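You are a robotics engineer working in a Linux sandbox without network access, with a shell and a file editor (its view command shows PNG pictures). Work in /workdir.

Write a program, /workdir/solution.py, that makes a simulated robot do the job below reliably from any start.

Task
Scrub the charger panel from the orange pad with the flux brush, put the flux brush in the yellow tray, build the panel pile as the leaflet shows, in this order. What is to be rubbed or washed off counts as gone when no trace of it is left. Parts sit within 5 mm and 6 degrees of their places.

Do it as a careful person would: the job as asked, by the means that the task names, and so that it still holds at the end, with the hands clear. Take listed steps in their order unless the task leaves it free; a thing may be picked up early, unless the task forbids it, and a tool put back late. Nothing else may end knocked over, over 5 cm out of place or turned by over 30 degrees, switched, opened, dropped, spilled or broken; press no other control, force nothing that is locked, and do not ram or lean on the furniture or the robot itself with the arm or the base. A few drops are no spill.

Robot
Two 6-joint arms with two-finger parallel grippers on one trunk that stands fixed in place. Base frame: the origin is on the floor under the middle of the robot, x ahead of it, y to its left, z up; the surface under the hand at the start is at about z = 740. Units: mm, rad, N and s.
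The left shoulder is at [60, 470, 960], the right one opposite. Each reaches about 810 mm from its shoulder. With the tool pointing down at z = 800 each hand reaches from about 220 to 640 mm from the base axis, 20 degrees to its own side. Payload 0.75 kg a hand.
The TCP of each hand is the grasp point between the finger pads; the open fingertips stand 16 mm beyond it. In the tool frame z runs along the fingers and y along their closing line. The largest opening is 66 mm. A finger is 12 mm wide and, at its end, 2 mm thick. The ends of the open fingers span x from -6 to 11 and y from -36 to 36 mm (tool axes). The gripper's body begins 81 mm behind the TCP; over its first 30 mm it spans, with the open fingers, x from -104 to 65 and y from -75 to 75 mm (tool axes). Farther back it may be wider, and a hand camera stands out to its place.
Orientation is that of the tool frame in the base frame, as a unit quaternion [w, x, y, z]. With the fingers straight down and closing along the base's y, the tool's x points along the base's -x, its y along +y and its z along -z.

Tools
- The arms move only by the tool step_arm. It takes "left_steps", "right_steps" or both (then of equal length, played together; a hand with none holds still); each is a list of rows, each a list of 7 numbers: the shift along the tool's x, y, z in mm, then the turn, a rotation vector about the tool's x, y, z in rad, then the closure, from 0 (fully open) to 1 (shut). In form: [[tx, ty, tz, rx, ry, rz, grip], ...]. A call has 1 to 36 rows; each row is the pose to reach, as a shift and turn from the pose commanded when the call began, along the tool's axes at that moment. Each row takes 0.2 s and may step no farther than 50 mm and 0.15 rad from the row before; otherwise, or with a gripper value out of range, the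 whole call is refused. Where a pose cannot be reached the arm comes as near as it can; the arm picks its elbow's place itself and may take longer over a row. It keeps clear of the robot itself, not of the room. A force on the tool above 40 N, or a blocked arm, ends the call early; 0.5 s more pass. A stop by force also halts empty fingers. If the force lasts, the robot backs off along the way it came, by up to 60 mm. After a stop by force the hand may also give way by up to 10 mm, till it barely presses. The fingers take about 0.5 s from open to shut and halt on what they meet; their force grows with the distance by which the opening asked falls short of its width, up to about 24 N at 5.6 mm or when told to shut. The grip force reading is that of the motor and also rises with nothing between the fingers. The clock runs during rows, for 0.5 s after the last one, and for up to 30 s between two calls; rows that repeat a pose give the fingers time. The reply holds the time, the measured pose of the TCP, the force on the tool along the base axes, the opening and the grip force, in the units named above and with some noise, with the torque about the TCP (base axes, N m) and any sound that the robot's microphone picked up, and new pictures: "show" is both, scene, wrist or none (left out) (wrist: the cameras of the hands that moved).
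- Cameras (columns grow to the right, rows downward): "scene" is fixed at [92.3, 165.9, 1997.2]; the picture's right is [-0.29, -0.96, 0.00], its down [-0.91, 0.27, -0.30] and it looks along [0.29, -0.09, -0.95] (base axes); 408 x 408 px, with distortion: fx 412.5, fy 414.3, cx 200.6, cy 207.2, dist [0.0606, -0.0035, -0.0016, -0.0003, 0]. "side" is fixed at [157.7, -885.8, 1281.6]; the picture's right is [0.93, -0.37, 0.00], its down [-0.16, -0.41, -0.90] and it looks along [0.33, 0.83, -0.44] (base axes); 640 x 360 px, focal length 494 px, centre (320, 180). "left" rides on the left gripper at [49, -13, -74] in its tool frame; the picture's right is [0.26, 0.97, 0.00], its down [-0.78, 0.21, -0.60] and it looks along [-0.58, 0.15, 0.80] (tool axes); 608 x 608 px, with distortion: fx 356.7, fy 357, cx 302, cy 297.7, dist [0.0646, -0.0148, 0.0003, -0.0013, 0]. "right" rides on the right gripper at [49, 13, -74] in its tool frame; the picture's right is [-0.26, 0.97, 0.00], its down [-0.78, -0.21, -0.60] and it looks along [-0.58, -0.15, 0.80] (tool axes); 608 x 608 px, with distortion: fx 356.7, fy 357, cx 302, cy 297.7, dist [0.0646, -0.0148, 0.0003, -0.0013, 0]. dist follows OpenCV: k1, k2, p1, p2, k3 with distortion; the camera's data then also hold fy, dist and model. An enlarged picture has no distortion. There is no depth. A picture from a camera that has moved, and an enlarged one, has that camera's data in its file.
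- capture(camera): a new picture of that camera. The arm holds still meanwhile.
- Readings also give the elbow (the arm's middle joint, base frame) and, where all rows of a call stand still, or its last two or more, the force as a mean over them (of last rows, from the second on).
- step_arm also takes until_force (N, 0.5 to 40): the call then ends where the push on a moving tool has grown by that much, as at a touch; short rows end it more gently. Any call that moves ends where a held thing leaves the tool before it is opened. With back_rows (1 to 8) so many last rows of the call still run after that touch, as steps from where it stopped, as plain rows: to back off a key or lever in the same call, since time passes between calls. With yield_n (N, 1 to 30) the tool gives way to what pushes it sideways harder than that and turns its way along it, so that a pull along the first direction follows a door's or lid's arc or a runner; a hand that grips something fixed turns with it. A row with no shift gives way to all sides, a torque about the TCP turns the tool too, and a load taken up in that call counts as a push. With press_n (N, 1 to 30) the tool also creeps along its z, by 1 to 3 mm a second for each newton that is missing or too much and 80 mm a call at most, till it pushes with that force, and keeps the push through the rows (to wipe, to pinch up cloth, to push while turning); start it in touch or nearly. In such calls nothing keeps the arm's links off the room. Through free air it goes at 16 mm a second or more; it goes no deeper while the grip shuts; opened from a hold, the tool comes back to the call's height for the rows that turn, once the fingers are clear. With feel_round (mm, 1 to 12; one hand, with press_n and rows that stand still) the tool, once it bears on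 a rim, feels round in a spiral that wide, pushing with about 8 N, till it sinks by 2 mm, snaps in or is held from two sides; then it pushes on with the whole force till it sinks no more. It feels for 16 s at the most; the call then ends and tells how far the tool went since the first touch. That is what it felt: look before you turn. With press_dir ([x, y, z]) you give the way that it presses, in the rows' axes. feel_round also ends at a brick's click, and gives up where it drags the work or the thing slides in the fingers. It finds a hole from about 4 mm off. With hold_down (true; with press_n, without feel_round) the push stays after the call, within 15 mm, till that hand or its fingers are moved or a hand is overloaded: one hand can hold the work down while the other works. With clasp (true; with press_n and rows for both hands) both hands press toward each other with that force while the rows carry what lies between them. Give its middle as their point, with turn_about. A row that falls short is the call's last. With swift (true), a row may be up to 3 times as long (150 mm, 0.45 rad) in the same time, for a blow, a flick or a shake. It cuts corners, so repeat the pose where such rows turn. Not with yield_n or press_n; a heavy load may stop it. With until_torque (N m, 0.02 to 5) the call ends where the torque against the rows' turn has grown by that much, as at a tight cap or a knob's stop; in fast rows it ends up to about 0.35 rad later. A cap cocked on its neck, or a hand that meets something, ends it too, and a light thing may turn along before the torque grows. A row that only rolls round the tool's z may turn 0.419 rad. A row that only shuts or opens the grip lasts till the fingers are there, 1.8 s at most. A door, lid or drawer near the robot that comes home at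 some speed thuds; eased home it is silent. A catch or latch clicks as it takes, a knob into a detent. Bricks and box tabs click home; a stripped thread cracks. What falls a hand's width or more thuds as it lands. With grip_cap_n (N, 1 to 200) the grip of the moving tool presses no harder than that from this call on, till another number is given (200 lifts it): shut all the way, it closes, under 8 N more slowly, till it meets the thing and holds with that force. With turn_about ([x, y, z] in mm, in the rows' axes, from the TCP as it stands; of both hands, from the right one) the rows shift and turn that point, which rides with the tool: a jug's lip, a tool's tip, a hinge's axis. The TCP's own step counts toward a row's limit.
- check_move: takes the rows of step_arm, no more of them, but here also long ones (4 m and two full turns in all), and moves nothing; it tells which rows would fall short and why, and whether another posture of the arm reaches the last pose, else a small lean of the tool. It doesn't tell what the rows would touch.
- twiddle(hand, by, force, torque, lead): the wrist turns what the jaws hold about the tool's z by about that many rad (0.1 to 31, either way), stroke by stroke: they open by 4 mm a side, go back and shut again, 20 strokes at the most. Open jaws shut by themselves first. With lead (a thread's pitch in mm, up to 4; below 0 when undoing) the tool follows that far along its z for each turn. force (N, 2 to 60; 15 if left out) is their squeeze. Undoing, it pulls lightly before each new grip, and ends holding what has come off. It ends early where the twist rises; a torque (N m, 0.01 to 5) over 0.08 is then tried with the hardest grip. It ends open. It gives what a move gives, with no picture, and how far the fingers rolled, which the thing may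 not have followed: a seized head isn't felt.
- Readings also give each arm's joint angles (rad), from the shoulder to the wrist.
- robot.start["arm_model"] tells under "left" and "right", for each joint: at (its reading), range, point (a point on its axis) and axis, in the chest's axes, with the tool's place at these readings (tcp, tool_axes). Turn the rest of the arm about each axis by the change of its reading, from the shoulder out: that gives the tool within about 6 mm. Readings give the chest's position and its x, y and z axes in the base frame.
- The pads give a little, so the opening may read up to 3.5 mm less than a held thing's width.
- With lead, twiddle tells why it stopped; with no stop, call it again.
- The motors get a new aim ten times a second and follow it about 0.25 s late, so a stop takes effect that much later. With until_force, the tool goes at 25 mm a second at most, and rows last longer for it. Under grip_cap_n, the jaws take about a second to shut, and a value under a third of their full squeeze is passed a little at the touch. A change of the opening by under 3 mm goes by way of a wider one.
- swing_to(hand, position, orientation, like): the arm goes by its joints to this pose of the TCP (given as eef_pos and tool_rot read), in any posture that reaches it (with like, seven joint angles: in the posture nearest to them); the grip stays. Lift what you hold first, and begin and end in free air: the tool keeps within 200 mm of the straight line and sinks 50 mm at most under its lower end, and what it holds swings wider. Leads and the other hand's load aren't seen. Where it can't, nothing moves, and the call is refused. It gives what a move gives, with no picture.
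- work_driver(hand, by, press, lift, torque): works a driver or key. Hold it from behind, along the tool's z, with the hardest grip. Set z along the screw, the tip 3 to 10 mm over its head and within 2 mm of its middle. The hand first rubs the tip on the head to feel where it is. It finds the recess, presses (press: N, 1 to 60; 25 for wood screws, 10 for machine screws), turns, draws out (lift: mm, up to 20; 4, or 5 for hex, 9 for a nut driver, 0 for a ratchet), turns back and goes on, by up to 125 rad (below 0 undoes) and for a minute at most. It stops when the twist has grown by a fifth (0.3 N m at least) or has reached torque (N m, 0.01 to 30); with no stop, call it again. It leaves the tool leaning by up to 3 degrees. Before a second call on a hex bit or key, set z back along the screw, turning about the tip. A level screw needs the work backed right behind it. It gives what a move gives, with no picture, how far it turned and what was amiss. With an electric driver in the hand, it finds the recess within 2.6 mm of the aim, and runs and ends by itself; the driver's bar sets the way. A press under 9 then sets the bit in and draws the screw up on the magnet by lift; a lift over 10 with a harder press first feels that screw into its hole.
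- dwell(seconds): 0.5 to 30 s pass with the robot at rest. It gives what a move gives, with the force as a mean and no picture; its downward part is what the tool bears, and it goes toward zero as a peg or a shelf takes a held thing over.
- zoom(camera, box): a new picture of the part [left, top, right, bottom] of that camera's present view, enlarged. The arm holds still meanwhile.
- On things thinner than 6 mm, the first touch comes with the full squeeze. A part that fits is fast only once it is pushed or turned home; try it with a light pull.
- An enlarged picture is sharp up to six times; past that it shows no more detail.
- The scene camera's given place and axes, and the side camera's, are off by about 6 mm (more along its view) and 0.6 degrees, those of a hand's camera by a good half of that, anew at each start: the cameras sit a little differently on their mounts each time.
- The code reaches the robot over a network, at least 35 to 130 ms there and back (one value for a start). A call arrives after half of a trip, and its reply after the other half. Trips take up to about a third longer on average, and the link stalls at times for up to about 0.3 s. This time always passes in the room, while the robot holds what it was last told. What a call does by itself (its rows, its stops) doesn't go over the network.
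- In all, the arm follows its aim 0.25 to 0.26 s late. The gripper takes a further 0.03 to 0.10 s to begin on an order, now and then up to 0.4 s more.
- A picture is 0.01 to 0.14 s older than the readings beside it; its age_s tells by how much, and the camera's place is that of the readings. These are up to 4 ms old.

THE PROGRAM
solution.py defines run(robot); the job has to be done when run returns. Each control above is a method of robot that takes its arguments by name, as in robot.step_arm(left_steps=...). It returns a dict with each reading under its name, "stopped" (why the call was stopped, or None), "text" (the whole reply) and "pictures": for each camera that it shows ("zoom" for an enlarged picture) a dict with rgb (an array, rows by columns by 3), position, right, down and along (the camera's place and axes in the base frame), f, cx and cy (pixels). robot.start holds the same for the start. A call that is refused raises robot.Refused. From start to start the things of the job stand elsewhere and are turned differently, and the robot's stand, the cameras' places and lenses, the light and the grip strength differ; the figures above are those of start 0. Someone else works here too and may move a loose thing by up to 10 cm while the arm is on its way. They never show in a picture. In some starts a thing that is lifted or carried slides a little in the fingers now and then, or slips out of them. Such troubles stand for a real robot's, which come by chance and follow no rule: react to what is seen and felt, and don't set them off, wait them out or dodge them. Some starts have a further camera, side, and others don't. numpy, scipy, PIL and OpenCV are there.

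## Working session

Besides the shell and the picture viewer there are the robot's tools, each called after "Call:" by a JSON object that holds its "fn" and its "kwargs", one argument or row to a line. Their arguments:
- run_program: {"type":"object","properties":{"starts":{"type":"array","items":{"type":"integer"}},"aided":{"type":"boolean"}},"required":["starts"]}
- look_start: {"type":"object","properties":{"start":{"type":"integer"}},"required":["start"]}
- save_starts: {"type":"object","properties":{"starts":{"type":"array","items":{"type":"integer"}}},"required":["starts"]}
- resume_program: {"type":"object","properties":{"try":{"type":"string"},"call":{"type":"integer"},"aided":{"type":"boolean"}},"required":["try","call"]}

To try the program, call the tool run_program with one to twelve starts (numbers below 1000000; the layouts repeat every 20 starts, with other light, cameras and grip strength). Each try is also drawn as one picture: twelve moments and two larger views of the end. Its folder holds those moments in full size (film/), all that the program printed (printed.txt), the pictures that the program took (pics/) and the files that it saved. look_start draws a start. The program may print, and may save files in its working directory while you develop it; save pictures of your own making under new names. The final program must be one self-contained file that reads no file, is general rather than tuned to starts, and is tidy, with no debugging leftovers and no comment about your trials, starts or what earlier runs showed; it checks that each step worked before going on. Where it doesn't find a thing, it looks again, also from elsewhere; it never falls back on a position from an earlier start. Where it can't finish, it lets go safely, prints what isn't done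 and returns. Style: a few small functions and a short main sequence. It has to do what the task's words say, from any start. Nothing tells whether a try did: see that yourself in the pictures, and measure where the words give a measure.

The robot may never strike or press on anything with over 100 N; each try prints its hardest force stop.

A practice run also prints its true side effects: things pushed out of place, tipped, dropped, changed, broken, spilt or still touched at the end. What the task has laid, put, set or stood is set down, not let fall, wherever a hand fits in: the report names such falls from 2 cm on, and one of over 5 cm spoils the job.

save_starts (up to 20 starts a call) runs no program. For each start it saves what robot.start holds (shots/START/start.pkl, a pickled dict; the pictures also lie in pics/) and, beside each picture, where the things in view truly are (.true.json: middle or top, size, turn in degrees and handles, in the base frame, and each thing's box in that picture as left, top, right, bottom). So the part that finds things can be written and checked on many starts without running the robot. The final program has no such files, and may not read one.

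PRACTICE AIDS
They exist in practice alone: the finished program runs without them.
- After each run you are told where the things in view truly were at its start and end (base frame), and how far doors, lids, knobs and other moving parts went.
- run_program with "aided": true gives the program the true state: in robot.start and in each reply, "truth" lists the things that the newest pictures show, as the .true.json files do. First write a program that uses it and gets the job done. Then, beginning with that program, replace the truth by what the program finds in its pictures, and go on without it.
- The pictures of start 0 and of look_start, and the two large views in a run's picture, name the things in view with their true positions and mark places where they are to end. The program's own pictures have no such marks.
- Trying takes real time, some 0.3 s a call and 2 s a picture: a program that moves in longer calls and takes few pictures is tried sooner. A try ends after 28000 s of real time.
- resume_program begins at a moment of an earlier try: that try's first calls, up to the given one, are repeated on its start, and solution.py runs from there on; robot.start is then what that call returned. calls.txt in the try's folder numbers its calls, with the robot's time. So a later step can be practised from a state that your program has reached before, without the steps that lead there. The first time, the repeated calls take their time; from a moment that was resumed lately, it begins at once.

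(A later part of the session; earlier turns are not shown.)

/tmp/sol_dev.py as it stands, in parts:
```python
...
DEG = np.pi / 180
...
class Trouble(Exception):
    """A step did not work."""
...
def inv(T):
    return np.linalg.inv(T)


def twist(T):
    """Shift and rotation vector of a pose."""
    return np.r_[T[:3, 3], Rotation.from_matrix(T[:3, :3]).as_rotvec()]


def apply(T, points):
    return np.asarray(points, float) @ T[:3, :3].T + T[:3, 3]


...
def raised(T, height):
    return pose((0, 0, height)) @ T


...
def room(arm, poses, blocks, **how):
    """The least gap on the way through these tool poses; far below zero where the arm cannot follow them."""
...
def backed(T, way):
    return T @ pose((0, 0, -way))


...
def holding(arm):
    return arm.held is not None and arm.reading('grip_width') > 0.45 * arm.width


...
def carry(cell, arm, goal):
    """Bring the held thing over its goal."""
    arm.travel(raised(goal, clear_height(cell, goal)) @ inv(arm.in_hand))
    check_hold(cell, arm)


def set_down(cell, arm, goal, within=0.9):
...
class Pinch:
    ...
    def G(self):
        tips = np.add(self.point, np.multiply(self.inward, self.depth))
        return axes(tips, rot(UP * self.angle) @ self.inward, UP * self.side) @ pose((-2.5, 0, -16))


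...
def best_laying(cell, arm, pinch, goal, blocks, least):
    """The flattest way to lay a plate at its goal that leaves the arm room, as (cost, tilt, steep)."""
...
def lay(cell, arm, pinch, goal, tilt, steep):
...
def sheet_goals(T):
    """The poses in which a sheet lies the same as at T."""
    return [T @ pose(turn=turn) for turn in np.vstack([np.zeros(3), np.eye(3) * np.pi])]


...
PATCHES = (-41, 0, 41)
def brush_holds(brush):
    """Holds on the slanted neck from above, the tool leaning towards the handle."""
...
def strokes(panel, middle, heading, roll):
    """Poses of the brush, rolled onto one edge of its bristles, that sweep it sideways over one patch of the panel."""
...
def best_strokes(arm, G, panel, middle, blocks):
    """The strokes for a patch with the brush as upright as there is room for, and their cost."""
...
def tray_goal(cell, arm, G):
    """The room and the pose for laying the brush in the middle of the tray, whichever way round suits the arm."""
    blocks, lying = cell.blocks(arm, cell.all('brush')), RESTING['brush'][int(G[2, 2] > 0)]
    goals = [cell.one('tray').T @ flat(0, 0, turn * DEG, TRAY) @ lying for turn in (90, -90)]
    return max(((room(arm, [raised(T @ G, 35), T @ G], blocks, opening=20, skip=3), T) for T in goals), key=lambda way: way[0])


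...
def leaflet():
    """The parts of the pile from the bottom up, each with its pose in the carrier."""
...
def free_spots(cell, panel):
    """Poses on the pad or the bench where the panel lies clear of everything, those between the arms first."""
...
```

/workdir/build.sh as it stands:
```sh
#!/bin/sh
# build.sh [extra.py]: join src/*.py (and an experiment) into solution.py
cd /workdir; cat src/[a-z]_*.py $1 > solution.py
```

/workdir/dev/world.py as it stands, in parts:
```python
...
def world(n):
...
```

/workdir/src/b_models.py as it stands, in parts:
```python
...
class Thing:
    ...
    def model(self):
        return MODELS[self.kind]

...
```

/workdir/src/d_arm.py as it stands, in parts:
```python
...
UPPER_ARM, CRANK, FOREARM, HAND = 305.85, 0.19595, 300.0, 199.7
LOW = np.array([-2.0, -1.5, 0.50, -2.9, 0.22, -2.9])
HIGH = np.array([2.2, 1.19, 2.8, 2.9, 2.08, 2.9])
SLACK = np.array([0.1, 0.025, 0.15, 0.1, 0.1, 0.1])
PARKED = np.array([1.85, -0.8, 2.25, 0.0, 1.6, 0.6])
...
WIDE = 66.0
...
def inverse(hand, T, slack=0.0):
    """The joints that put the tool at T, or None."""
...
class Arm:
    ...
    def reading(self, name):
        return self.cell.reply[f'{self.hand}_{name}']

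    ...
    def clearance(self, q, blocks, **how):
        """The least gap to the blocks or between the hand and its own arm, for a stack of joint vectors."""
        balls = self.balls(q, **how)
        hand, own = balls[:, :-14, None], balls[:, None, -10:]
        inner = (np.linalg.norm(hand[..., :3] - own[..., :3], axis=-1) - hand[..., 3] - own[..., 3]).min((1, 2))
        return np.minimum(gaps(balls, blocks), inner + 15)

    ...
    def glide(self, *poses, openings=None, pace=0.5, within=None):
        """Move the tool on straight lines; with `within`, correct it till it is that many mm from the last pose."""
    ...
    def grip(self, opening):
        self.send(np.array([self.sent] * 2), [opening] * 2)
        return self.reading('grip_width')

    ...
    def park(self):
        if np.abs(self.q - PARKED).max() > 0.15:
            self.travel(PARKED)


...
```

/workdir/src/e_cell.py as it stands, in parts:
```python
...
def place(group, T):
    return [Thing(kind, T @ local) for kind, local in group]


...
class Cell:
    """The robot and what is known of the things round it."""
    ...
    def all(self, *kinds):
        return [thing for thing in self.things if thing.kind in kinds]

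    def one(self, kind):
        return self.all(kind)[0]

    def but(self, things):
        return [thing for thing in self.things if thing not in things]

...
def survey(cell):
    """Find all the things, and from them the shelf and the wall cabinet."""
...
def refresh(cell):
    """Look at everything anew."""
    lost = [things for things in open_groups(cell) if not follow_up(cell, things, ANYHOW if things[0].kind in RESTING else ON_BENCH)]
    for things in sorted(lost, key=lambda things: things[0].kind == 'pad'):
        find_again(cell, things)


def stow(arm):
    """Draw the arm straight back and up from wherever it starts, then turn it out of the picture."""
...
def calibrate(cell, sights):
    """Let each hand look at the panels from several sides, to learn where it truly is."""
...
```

```bash
cd /workdir; ./build.sh; cat dev/fake.py; cd dev; export OMP_NUM_THREADS=1 OPENBLAS_NUM_THREADS=1; (timeout 3000 python t10.py 5 10 11 12 13 14 > /tmp/b.txt 2>&1 &) ; (timeout 3000 python t10.py 15 16 17 18 19 > /tmp/c.txt 2>&1 &); sleep 2; python world.py
```

```text
import pickle, sys, numpy as np, cv2, importlib.util, subprocess
subprocess.run('cd /workdir; cat src/[a-z]_*.py dev/debug.py > /tmp/sol_dev.py',shell=True)
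sys.path.insert(0,'/tmp')
from sol_dev import *
import sol_dev as S
class Fake:
    class Refused(Exception): pass
    def __init__(s,n):
        d=pickle.load(open(f'/workdir/data/m{n}.pkl','rb')); s.d=d
        s.start=dict(d['start']); s.start.update(d['reply']); s.start['truth']=d['start']['truth']; s.n=0; s.shown=[]
    def zoom(s,camera,box):
        s.n+=1
        sc=s.start['pictures']['scene']; k=408/(box[2]-box[0])
        K=np.array([[sc['f']*k,0,(sc['cx']-box[0])*k],[0,sc['f']*k,(sc['cy']-box[1])*k],[0,0,1]])
        out=None
        for t in [s.d['full']]+([t for _,t in s.d['tiles']] if k>1.3 else []):
            Kt=np.array([[t['f'],0,t['cx']],[0,t['f'],t['cy']],[0,0,1]]); H=K@np.linalg.inv(Kt)
            im=t['rgb']; r=t['f']/K[0,0]
            if r>1.2: im=cv2.GaussianBlur(im,(0,0),0.45*r)
            w=cv2.warpPerspective(im,H,(408,408),flags=cv2.INTER_CUBIC,borderMode=cv2.BORDER_REPLICATE)
            m=cv2.warpPerspective(np.ones((408,408),np.uint8),H,(408,408),flags=cv2.INTER_NEAREST)
            out=w if out is None else np.where(m[...,None]>0,w,out)
        s.shown.append(out)
        return dict(pictures=dict(zoom=dict(sc,rgb=out,f=K[0,0],fy=K[0,0],cx=K[0,2],cy=K[1,2],dist=[0]*5)))
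def save(name,ims,cols=4,size=None):
    ims=[np.ascontiguousarray(i if i.ndim==3 else np.dstack([i]*3)).astype(np.uint8) for i in ims]
    size=size or max(i.shape[0] for i in ims)
    ims=[cv2.resize(i,(size,size),interpolation=cv2.INTER_AREA if i.shape[0]>size else cv2.INTER_LINEAR) for i in ims]
    while len(ims)%cols: ims.append(np.zeros_like(ims[0]))
    cv2.imwrite(name,np.vstack([np.hstack(ims[i:i+cols]) for i in range(0,len(ims),cols)])[...,::-1])
def overlay(view,things):
    drawn,owner=draw(view,things); im=view.rgb.copy()
    e=cv2.Canny(drawn,60,120)>0; im[e]=(im[e]*0.4+np.array([255,0,255])*0.6); return im
0 ca(575,34,-89) pav(389,37,95) pa(477,-185,85) pa(608,-192,-86) pa(375,246,67) pa(509,246,-88) pa(647,261,-106) br(371,-242,96) ho(590,422,-92)
1 ca(598,46,-88) pav(370,33,90) pa(486,-175,-93) pa(625,-176,76) pa(373,266,-84) pa(503,265,-89) pa(641,265,-87) br(367,-262,90) ho(581,431,-100)
2 ca(480,93,-96) pav(286,70,94) pa(390,-156,-88) pa(563,-167,-85) pa(275,306,-102) pa(419,322,-104) pa(565,318,-82) br(251,-192,90) ho(543,490,-85)
3 ca(584,-54,-90) pav(385,-81,88) pa(520,-286,-93) pa(660,-270,-74) pa(374,152,-106) pa(514,173,-91) pa(686,169,-100) br(369,-303,103) ho(470,326,-90)
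4 ca(418,0,-87) pav(233,0,92) pa(347,-233,-90) pa(470,-229,-85) pa(249,193,-92) pa(353,215,-89) pa(599,207,-168) br(226,-330,79) ho(318,378,-83)
5 ca(500,104,-93) pav(290,104,79) pa(374,-134,-100) pa(525,-119,-101) pa(279,440,-85) pa(415,331,-92) pa(541,324,-93) br(257,-167,90) ho(500,493,-86)
6 ca(589,41,104) pav(389,27,87) pa(460,-189,-82) pa(645,-213,-79) pa(375,223,-92) pa(509,273,-94) pa(637,277,-94) br(357,-217,90) ho(472,431,-89)
7 ca(560,-7,-88) pav(388,-10,92) pa(478,-248,-93) pa(624,-229,-97) pa(367,263,-91) pa(502,206,-93) pa(626,207,-96) br(362,-289,92) ho(581,378,-83)
8 ca(557,100,-85) pav(332,99,99) pa(419,-137,-82) pa(607,-127,-55) pa(336,419,100) pa(453,315,-89) pa(573,315,-92) br(310,-171,89) ho(535,482,-101)
9 ca(517,-7,-82) pav(300,2,78) pa(356,-273,-88) pa(482,-275,-96) pa(268,287,-90) pa(404,223,-82) pa(543,222,-92) br(247,-269,90) ho(429,388,-84)
10 ca(540,40,-101) pav(350,14,95) pa(428,-200,-87) pa(573,-193,71) pa(327,242,-97) pa(446,280,-86) pa(597,302,82) br(302,-222,89) ho(414,438,-95)
11 ca(592,-63,-83) pav(396,-87,86) pa(511,-290,-104) pa(638,-312,94) pa(382,155,-83) pa(503,163,-93) pa(622,163,-100) br(366,-367,94) ho(597,335,-86)
12 ca(548,140,-83) pav(346,132,83) pa(418,-103,-94) pa(594,-130,41) pa(340,416,-96) pa(453,365,-89) pa(599,372,-85) br(322,-85,90) ho(551,528,-93)
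13 ca(481,-3,-90) pav(276,-27,90) pa(383,-257,89) pa(546,-241,-105) pa(287,276,-89) pa(410,222,-92) pa(562,217,-82) br(275,-313,97) ho(525,385,-83)
14 ca(555,28,0) pav(323,3,93) pa(444,-196,-87) pa(600,-195,-17) pa(323,253,-100) pa(446,241,-89) pa(591,239,-179) br(303,-201,92) ho(580,424,-87)
15 ca(487,99,-89) pav(305,105,90) pa(398,-137,-80) pa(563,-123,85) pa(263,344,-90) pa(401,316,-94) pa(627,332,90) br(272,-178,81) ho(533,482,-89)
16 ca(540,40,-167) pav(321,56,92) pa(453,-207,-99) pa(576,-189,-85) pa(317,378,-99) pa(453,265,-89) pa(577,261,-87) br(342,-208,89) ho(521,421,-95)
17 ca(493,96,-98) pav(297,93,102) pa(396,-145,-102) pa(533,-159,-81) pa(275,295,-95) pa(406,327,-83) pa(522,325,-86) br(259,-151,92) ho(405,485,-89)
18 ca(564,55,-92) pav(364,26,76) pa(429,-199,-96) pa(600,-178,-107) pa(315,237,-89) pa(438,282,-96) pa(615,278,-107) br(303,-192,93) ho(541,445,-91)
19 ca(467,-56,-84) pav(288,-60,92) pa(386,-282,-109) pa(533,-283,-84) pa(274,123,-81) pa(399,174,-89) pa(563,171,-79) br(251,-319,87) ho(537,337,-83)
```

```bash
cd /workdir; cat > src/j_main.py <<'EOF'


# ---------------------------------------------------------------- the job

def prepare(cell):
    for arm in cell.arms:
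        stow(arm)
    calibrate(cell, survey(cell))


def withdraw(cell, arm):
    """Take the hand out of its work and out of the picture, with whatever it still holds well."""
    if np.abs(arm.q - PARKED).max() < 0.15:
        return
    if holding(arm):
        way = [raised(arm.tool, height) for height in (60, 30)]
    else:
        arm.held = None
        arm.grip(min(WIDE, max(arm.opening, arm.reading('grip_width') + 8)))
        way = [backed(arm.tool, length) for length in (35, 20)]
    for T in [T for T in way if inverse(arm.hand, T, SLACK) is not None][:1]:
        arm.glide(T, pace=0.2)
    arm.park()


def put_down(cell, arm):
    """Set what the hand holds back where it came from; lay a pinched plate flat in the next best place."""
    if isinstance(arm.hold, Hold):
        carry(cell, arm, arm.came_from)
        return set_down(cell, arm, arm.came_from)
    is_panel, blocks = arm.held.kind == 'panel', cell.blocks(arm, [arm.held])
    for goal in free_spots(cell, arm.held) if is_panel else sheet_goals(next_place(cell)[1]):
        cost, tilt, steep = best_laying(cell, arm, arm.hold, goal, blocks, (30 if is_panel else 22) * DEG)
        if cost < np.inf:
            return lay(cell, arm, arm.hold, goal, tilt, steep)
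    raise Trouble(f'no place to lay the {arm.held.kind} down')


def recover(cell):
    """Look at everything anew, and end with empty hands out of the way."""
    for arm in cell.arms:
        withdraw(cell, arm)
    try:
        if cell.calibrated:
            refresh(cell)
    finally:
        for arm in cell.arms:
            if holding(arm):
                put_down(cell, arm)
                arm.park()
            arm.held = None


def persist(cell, step, tries=5):
    """Do a step, and begin it again after a trouble; tells whether it got done."""
    for attempt in range(tries + 1):
        try:
            if attempt:
                recover(cell)
            if attempt < tries:
                step(cell)
                return True
        except Trouble as trouble:
            print(f'Trouble: {trouble}.')
    return False


def run(robot):
    cell = Cell(robot)
    steps = [(prepare, 'finding the things'), (scrub, 'scrubbing the panel'), (put_brush_away, 'putting the brush in the tray')]
    steps += [(add_part, f'laying part {number} of the pile ({kind})') for number, (kind, _) in enumerate(leaflet(), 1)]
    for number, (step, _) in enumerate(steps):
        STEP(cell, number)
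        if not persist(cell, step):
            return print('Not done:', '; '.join(name for _, name in steps[number:]))
    print('The panel is scrubbed, the brush lies in the tray and the pile is built.')
EOF
cat /tmp/b.txt /tmp/c.txt | grep -v '^brush'
```

```text
layout 5
   no way to take the brush
   L3 L2 L6 R18 R30 FLIPL(80,-32,a0,lift35)->(290,104,77,t25,s48)[3s] L2 10s
layout 10
  brush right 1.7 [(23, 0), (22, 0), (27, 0)]
   L10 L2 L10 R14 FLIPL(-3,-43,a-20,lift55)->(350,14,-87,t35,s53)[4s] L10 R2hop(350,14,-87)[3s] L2 13s
layout 11
  brush right 1.7 [(16, 0), (16, 0), (17, 0)]
   R14 FLIPR(-8,-43,a0,lift35)->(396,-87,-96,t30,s30) R3 R14 R3hop(396,-87,-96)[4s] R3 L2hop(420,120,-60)[21s] R10 L6hop(396,-87,-96)[3s] R3 37s
layout 12
  brush right 3.5 [(16, 40), (16, 30), (16, 10)]
   L3 L2 L3 L14 FLIPL(80,-32,a-20,lift35)->(346,132,-99,t30,s36) L3 R6hop(360,-30,0)[4s] L2 12s
layout 13
layout 15
   no way to take the brush
   L2 L2 L10 R14 FLIPL(80,-32,a0,lift35)->(305,105,88,t20,s30)[5s] L2 R3hop(270,-90,90)[5s] L2 17s
layout 16
  brush right 1.7 [(39, 70), (32, 70), (32, 50)]
   R14 L2 R14 L2 L6 FLIPL(80,-32,a0,lift35)->(321,56,90,t20,s30)[4s] L2 10s
layout 17
  brush right 1.7 [(42, 70), (58, 80), (73, 80)]
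   L3 L2 L3 R14 R22 FLIPR(-80,32,a0,lift30)->(297,93,100,t20,s30)[4s] L2 11s
layout 18
  brush right 1.7 [(23, 0), (23, 0), (24, 0)]
   L10 L3 L10 R18 FLIPL(32,-43,a0,lift35)->(364,26,-106,t35,s47) L10 R18 7s
layout 19
  brush right 0.0 [(60, -160), (56, 120), (56, 90)]
   R3 L6 R3 R3 L10 FLIPL(80,-32,a0,lift35)->(288,-60,90,t20,s30)[4s] R2 13s
```

```bash
cd /workdir/dev; cat > t11.py <<'EOF'
from world import *
for n in map(int,sys.argv[1:]):
    c=world(n); brush=c.one('brush'); panel=[p for p in c.all('panel') if p.T[2,2]<0][0]
    print('layout',n, twist(panel.T)[:3], twist(brush.T)[:3], 'tray',twist(c.one('tray').T))
    for arm in c.arms:
        blocks=c.blocks(arm,[brush])
        for hold in brush_holds(brush):
            gap=room(arm,[brush.T@hold.G,raised(brush.T@hold.G,35)],blocks,opening=hold.opening,skip=3)
            tg=tray_goal(c,arm,hold.G)[0]
            print(' ',arm.hand,round(hold.cost,1),np.round(hold.G[:3,1],1),round(gap),round(tg),[round(min(999,best_strokes(arm,hold.G,panel,m,blocks)[0])) for m in PATCHES] if gap>1 else '')
EOF
OMP_NUM_THREADS=1 python t11.py 5 15; cat /tmp/b.txt | tail -5
```

```text
layout 5 [290.  104.  762.6] [ 257. -167.  747.] tray [ 465.   -352.    740.      0.      0.     -1.54]
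  left 0.0 [0.6 0.8 0. ] -1000 -1000 
  left 0.0 [-0.6 -0.8  0. ] -1000 -1000 
  left 1.7 [0.6 0.8 0. ] -1000 -1000 
  left 1.7 [-0.6 -0.8  0. ] -1000 -1000 
  left 3.5 [ 0.6  0.8 -0. ] -1000 -1000 
  left 3.5 [-0.6 -0.8  0. ] -1000 -1000 
  left 5.2 [ 0.6  0.8 -0. ] -1000 -1000 
  left 5.2 [-0.6 -0.8  0. ] -1000 -1000 
  right 0.0 [0.6 0.8 0. ] 19 25 [64, 999, 999]
  right 0.0 [-0.6 -0.8  0. ] -1000 25 
  right 1.7 [0.6 0.8 0. ] 9 25 [40, 51, 999]
  right 1.7 [-0.6 -0.8  0. ] -1000 25 
  right 3.5 [ 0.6  0.8 -0. ] -1000 23 
  right 3.5 [-0.6 -0.8  0. ] -1000 22 
  right 5.2 [ 0.6  0.8 -0. ] -1000 19 
  right 5.2 [-0.6 -0.8  0. ] -1000 17 
layout 15 [305.  105.  762.6] [ 272. -178.  747.] tray [ 484.   -338.    740.     -0.     -0.     -1.82]
  left 0.0 [0.6 0.8 0. ] -1000 -1000 
  left 0.0 [-0.6 -0.8  0. ] -1000 -1000 
  left 1.7 [0.6 0.8 0. ] -1000 -1000 
  left 1.7 [-0.6 -0.8  0. ] -1000 -1000 
  left 3.5 [ 0.6  0.8 -0. ] -1000 -1000 
  left 3.5 [-0.6 -0.8  0. ] -1000 -1000 
  left 5.2 [ 0.6  0.8 -0. ] -1000 -1000 
  left 5.2 [-0.6 -0.8  0. ] -1000 -1000 
  right 0.0 [0.6 0.8 0. ] 22 25 [60, 999, 999]
  right 0.0 [-0.6 -0.8  0. ] -1000 25 
  right 1.7 [0.6 0.8 0. ] 21 25 [48, 61, 999]
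  right 1.7 [-0.6 -0.8  0. ] -1000 25 
  right 3.5 [ 0.6  0.8 -0. ] -1000 23 
  right 3.5 [-0.6 -0.8  0. ] -1000 22 
  right 5.2 [ 0.6  0.8 -0. ] -1000 19 
  right 5.2 [-0.6 -0.8  0. ] -1000 17 
layout 13
brush 53.64210302855202 right 5.235987755982988
  brush right 5.2 [(22, 70), (40, 70), (50, 80)]
   R6 R2 L6 L2 L6 FLIPL(80,-32,a0,lift30)->(276,-27,88,t20,s30)[4s] L2 14s
layout 14
```

```bash
cd /workdir/dev; cat > t12.py <<'EOF'
from world import *
n=int(sys.argv[1]); c=world(n); brush=c.one('brush'); panel=[p for p in c.all('panel') if p.T[2,2]<0][0]
arm=c.arms[1]; blocks=c.blocks(arm,[brush])
for hold in list(brush_holds(brush))[:4:2]:
  G=hold.G; handle=apply(inv(G), [(-91, 18, 0), (-91, 30, 0), (-50, 10, 0)])
  m=max(PATCHES,key=lambda m:apply(panel.T,(m,0,0))[1])
  print('hold',hold.cost,'patch',m)
  for roll in np.arange(16,65,8):
    row=[]
    for heading in np.arange(-20,181,20)*DEG:
        poses=strokes(panel,m,heading,-np.sign(G[2,2])*roll*DEG)
        qs=[inverse('right',T@G,np.array([1,1,1,1,1,1.])) for T in poses]
        if any(q is None for q in qs): row.append('   none   '); continue
        qs=np.array(qs); bad=''.join(str(i+1) for i in range(6) if (qs[:,i]<=LOW[i]).any() or (qs[:,i]>=HIGH[i]).any())
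        far=max(np.linalg.norm((T@G)[:3,3]-HAND*(T@G)[:3,2]-[60,-470,960]) for T in poses)
        row.append(f"{bad:>3}/{far:3.0f}/{arm.clearance(qs,blocks,opening=12,load=handle,skip=3).min():3.0f}")
    print(roll,' '.join(row))
EOF
OMP_NUM_THREADS=1 python t12.py 5
```

```text
hold 0.0 patch 41
16   4/496/-24    /491/-24    /515/-24   2/562/-21  23/632/-22  23/716/-13 235/788/  6 235/840/ -2 235/876/-17 235/892/-21 235/891/-28
24   4/505/-28    /498/-26    /518/-26    /561/-18  23/626/ -7  23/705/  2 235/774/ 14 235/824/  4 235/860/ -9 235/875/-14 235/875/-25
32  45/519/-27    /510/-29    /527/-29    /564/-22  23/620/ -5  23/694/  9 235/759/ 21 235/806/ 11 235/840/  2 235/856/ -8 235/856/-21
40   5/537/-21    /528/-31    /539/-32    /569/-26  23/616/ -5  23/683/  5 235/743/  9 235/786/ 14 235/819/ 12 235/834/  2 235/835/-14
48    /560/-18    /549/-31    /554/-36    /577/-30  23/615/-10  23/672/  3  23/726/  5 235/765/ 11 235/795/ 19 235/810/ 10 235/813/ -2
56    /586/-16    /573/-31    /573/-36    /587/-35  23/615/-15  23/661/  8  23/708/  7  23/742/ 12 235/769/ 17 235/783/ 21 235/788/ 10
64  23/614/-14  23/599/-31    /594/-35  23/600/-35  23/618/-20  23/650/ 14  23/689/ 15  23/717/ 17  23/741/ 21  23/756/ 24  23/762/ 21
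hold 1.7453292519943295 patch 41
16    /501/-32    /482/-24    /493/-24    /532/-22   2/598/-12  23/683/ -4 235/760/  2 235/818/  9 235/862/ -4 235/886/-14 235/892/-18
24    /514/-41    /493/-26    /500/-26    /533/-18   2/592/ -2  23/672/ -4 235/745/ 15 235/801/ 16 235/844/  4 235/867/ -5 235/875/-13
32    /531/-33   5/509/-29    /512/-29    /538/-22   2/586/  4  23/660/ -5  23/728/  4 235/781/ 10 235/822/ 13 235/846/  2 235/855/ -5
40   6/553/-25   5/530/-31    /527/-32    /545/-26    /584/ -3  23/648/ -8  23/711/ -2 235/759/  2 235/799/ 15 235/822/ 10 235/833/  2
48    /578/-17    /554/-31    /546/-36    /556/-30    /584/ -9  23/637/ -1  23/692/ -1  23/736/  3 235/773/ 11 235/797/ 19 235/809/ 12
56  23/606/-16    /580/-31    /567/-36    /568/-35    /586/-14  23/626/ 11  23/673/ 10  23/711/ 10  23/746/ 14 235/769/ 24 235/783/ 23
64  23/635/-14  23/608/-32    /590/-35    /583/-35    /590/-18  23/615/ 21  23/654/ 22  23/686/ 22  23/717/ 21  23/740/ 24  23/757/ 16
```

```bash
cd /workdir/dev; cat > t12.py <<'EOF'
from world import *
n=int(sys.argv[1]); c=world(n); brush=c.one('brush'); panel=[p for p in c.all('panel') if p.T[2,2]<0][0]
arm=c.arms[1]; blocks=c.blocks(arm,[brush])
names=['bench','plate','post','shelf','cab']+[t.kind[:4] for t in c.but([brush]) for b in t.model.blocks]+['arm']*4
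def culprit(qs,**how):
    balls=arm.balls(qs,**how); back,half=blocks
    local=np.abs(np.einsum('bij,npj->npbi',back[:,:3,:3],balls[...,:3])+back[:,:3,3])-half
    g=np.linalg.norm(np.maximum(local,0),axis=-1)+np.minimum(local.max(-1),0)-balls[...,3:]
    i,p,b=np.unravel_index(g.argmin(),g.shape); return f'{g.min():3.0f}:{p-balls.shape[1]}{names[b]:5}'
for hold in list(brush_holds(brush))[:8]:
  G=hold.G; handle=apply(inv(G), [(-91, 18, 0), (-91, 30, 0), (-50, 10, 0)])
  m=max(PATCHES,key=lambda m:apply(panel.T,(m,0,0))[1])
  print('hold',hold.cost,G[:3,1].round(1),'patch',m)
  for roll in np.arange(16,49,16):
    row=[]
    for heading in np.arange(-20,71,15)*DEG:
        poses=strokes(panel,m,heading,-np.sign(G[2,2])*roll*DEG)
        qs=[inverse('right',T@G,np.array([1,1,1,1,1,1.])) for T in poses]
        if any(q is None for q in qs): row.append('   none   '); continue
        qs=np.array(qs); bad=''.join(str(i+1) for i in range(6) if (qs[:,i]<=LOW[i]).any() or (qs[:,i]>=HIGH[i]).any())
        row.append(f"{bad:>2}/{culprit(qs,opening=12,load=handle,skip=3)}")
    print(roll,' '.join(row))
EOF
OMP_NUM_THREADS=1 python t12.py 5
```

```text
hold 0.0 [0.6 0.8 0. ] patch 41
16  4/-24:-16plate   /-24:-15plate   /-24:-15plate   /-26:-20carr   2/-21:-18carr  23/-23:-17carr  23/-17:-17carr 
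32 45/-27:-41plate   /-25:-15plate   /-29:-15plate   /-29:-15plate   /-22:-15plate 23/ -5:-14plate 23/  2:-57carr 
48   /-18:-42plate   /-24:-15plate   /-36:-15plate   /-36:-15plate   /-30:-15plate 23/-17:-14plate 23/  0:-14plate
hold 0.0 [-0.6 -0.8  0. ] patch 41
16  4/-26:-16plate   /-24:-15plate   /-24:-15plate  6/-24:-15plate  6/-14:-15plate 236/-12:-17carr  23/ -5:-16carr 
32 45/-30:-43plate  6/-25:-15plate  6/-29:-15plate  6/-29:-15plate  6/-22:-15plate 23/ -5:-14plate 23/  2:-27carr 
48   /-17:-15plate   /-24:-15plate   /-36:-15plate   /-36:-15plate   /-30:-15plate 23/-17:-14plate 23/  3:-14plate
hold 1.7453292519943295 [0.6 0.8 0. ] patch 41
16   /-32:-41plate  4/-24:-15plate   /-24:-15plate   /-24:-15plate   /-22:-19carr   2/-12:-17carr  23/ -9:-17carr 
32   /-33:-42plate 45/-25:-15plate   /-29:-15plate   /-29:-15plate   /-22:-15plate   / -5:-14plate 23/ -8:-57carr 
48   /-17:-15plate   /-24:-15plate   /-36:-15plate   /-36:-15plate   /-30:-15plate   /-17:-14plate 23/  4:-60carr 
hold 1.7453292519943295 [-0.6 -0.8  0. ] patch 41
16   /-35:-45plate  4/-24:-15plate   /-24:-15plate  6/-24:-15plate  6/-14:-15plate 26/ -9:-24carr  23/ -9:-22carr 
32   /-35:-44plate 45/-25:-15plate  6/-29:-15plate  6/-29:-15plate  6/-22:-15plate  6/ -5:-14plate 236/ -8:-25carr 
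48   /-17:-15plate   /-24:-15plate   /-36:-15plate   /-36:-15plate   /-30:-15plate   /-17:-14plate 236/  7:-26carr 
hold 3.490658503988659 [ 0.6  0.8 -0. ] patch 41
16   /-41:-41plate  4/-25:-41plate   /-24:-15plate   /-24:-15plate   /-28:-20carr    /-12:-19carr  23/ -9:-60carr 
32  6/-32:-42plate 56/-25:-15plate  5/-29:-15plate   /-29:-15plate   /-22:-15plate   / -5:-14plate   / -6:-59carr 
48 23/-17:-15plate   /-24:-15plate   /-36:-15plate   /-36:-15plate   /-30:-15plate   /-17:-14plate   / 10:-14plate
hold 3.490658503988659 [-0.6 -0.8  0. ] patch 41
16   /-43:-43plate   /-29:-43plate   /-24:-15plate   /-24:-15plate  6/-14:-15plate  6/-10:-24carr  236/-11:-29carr 
32   /-31:-44plate  5/-25:-15plate 56/-29:-15plate  6/-29:-15plate  6/-22:-15plate  6/ -5:-14plate  6/ -3:-25carr 
48 23/-17:-15plate   /-24:-15plate   /-36:-15plate   /-36:-15plate   /-30:-15plate   /-17:-14plate  6/ 10:-14plate
hold 5.235987755982988 [ 0.6  0.8 -0. ] patch 41
16   /-44:-41plate   /-38:-41plate  4/-24:-15plate   /-24:-15plate   /-14:-15plate   / -8:-20carr    / -4:-55carr 
32  6/-34:-60plate  6/-29:-42plate 56/-29:-15plate  5/-29:-15plate   /-22:-15plate   / -5:-14plate   / 11:-59carr 
48 23/-17:-15plate   /-24:-15plate   /-36:-15plate   /-36:-15plate   /-30:-15plate   /-17:-14plate   / 10:-14plate
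hold 5.235987755982988 [-0.6 -0.8  0. ] patch 41
16   /-42:-44plate   /-42:-43plate  4/-27:-43plate   /-24:-15plate   /-14:-15plate  6/  0:-24carr   6/ -6:-24carr 
32   /-33:-26plate   /-29:-44plate  5/-29:-15plate  5/-29:-15plate  6/-22:-15plate  6/ -5:-14plate  6/ 15:-24carr 
48 23/-17:-15plate  2/-24:-15plate   /-36:-15plate   /-36:-15plate   /-30:-15plate   /-17:-14plate  6/ 10:-14plate
```

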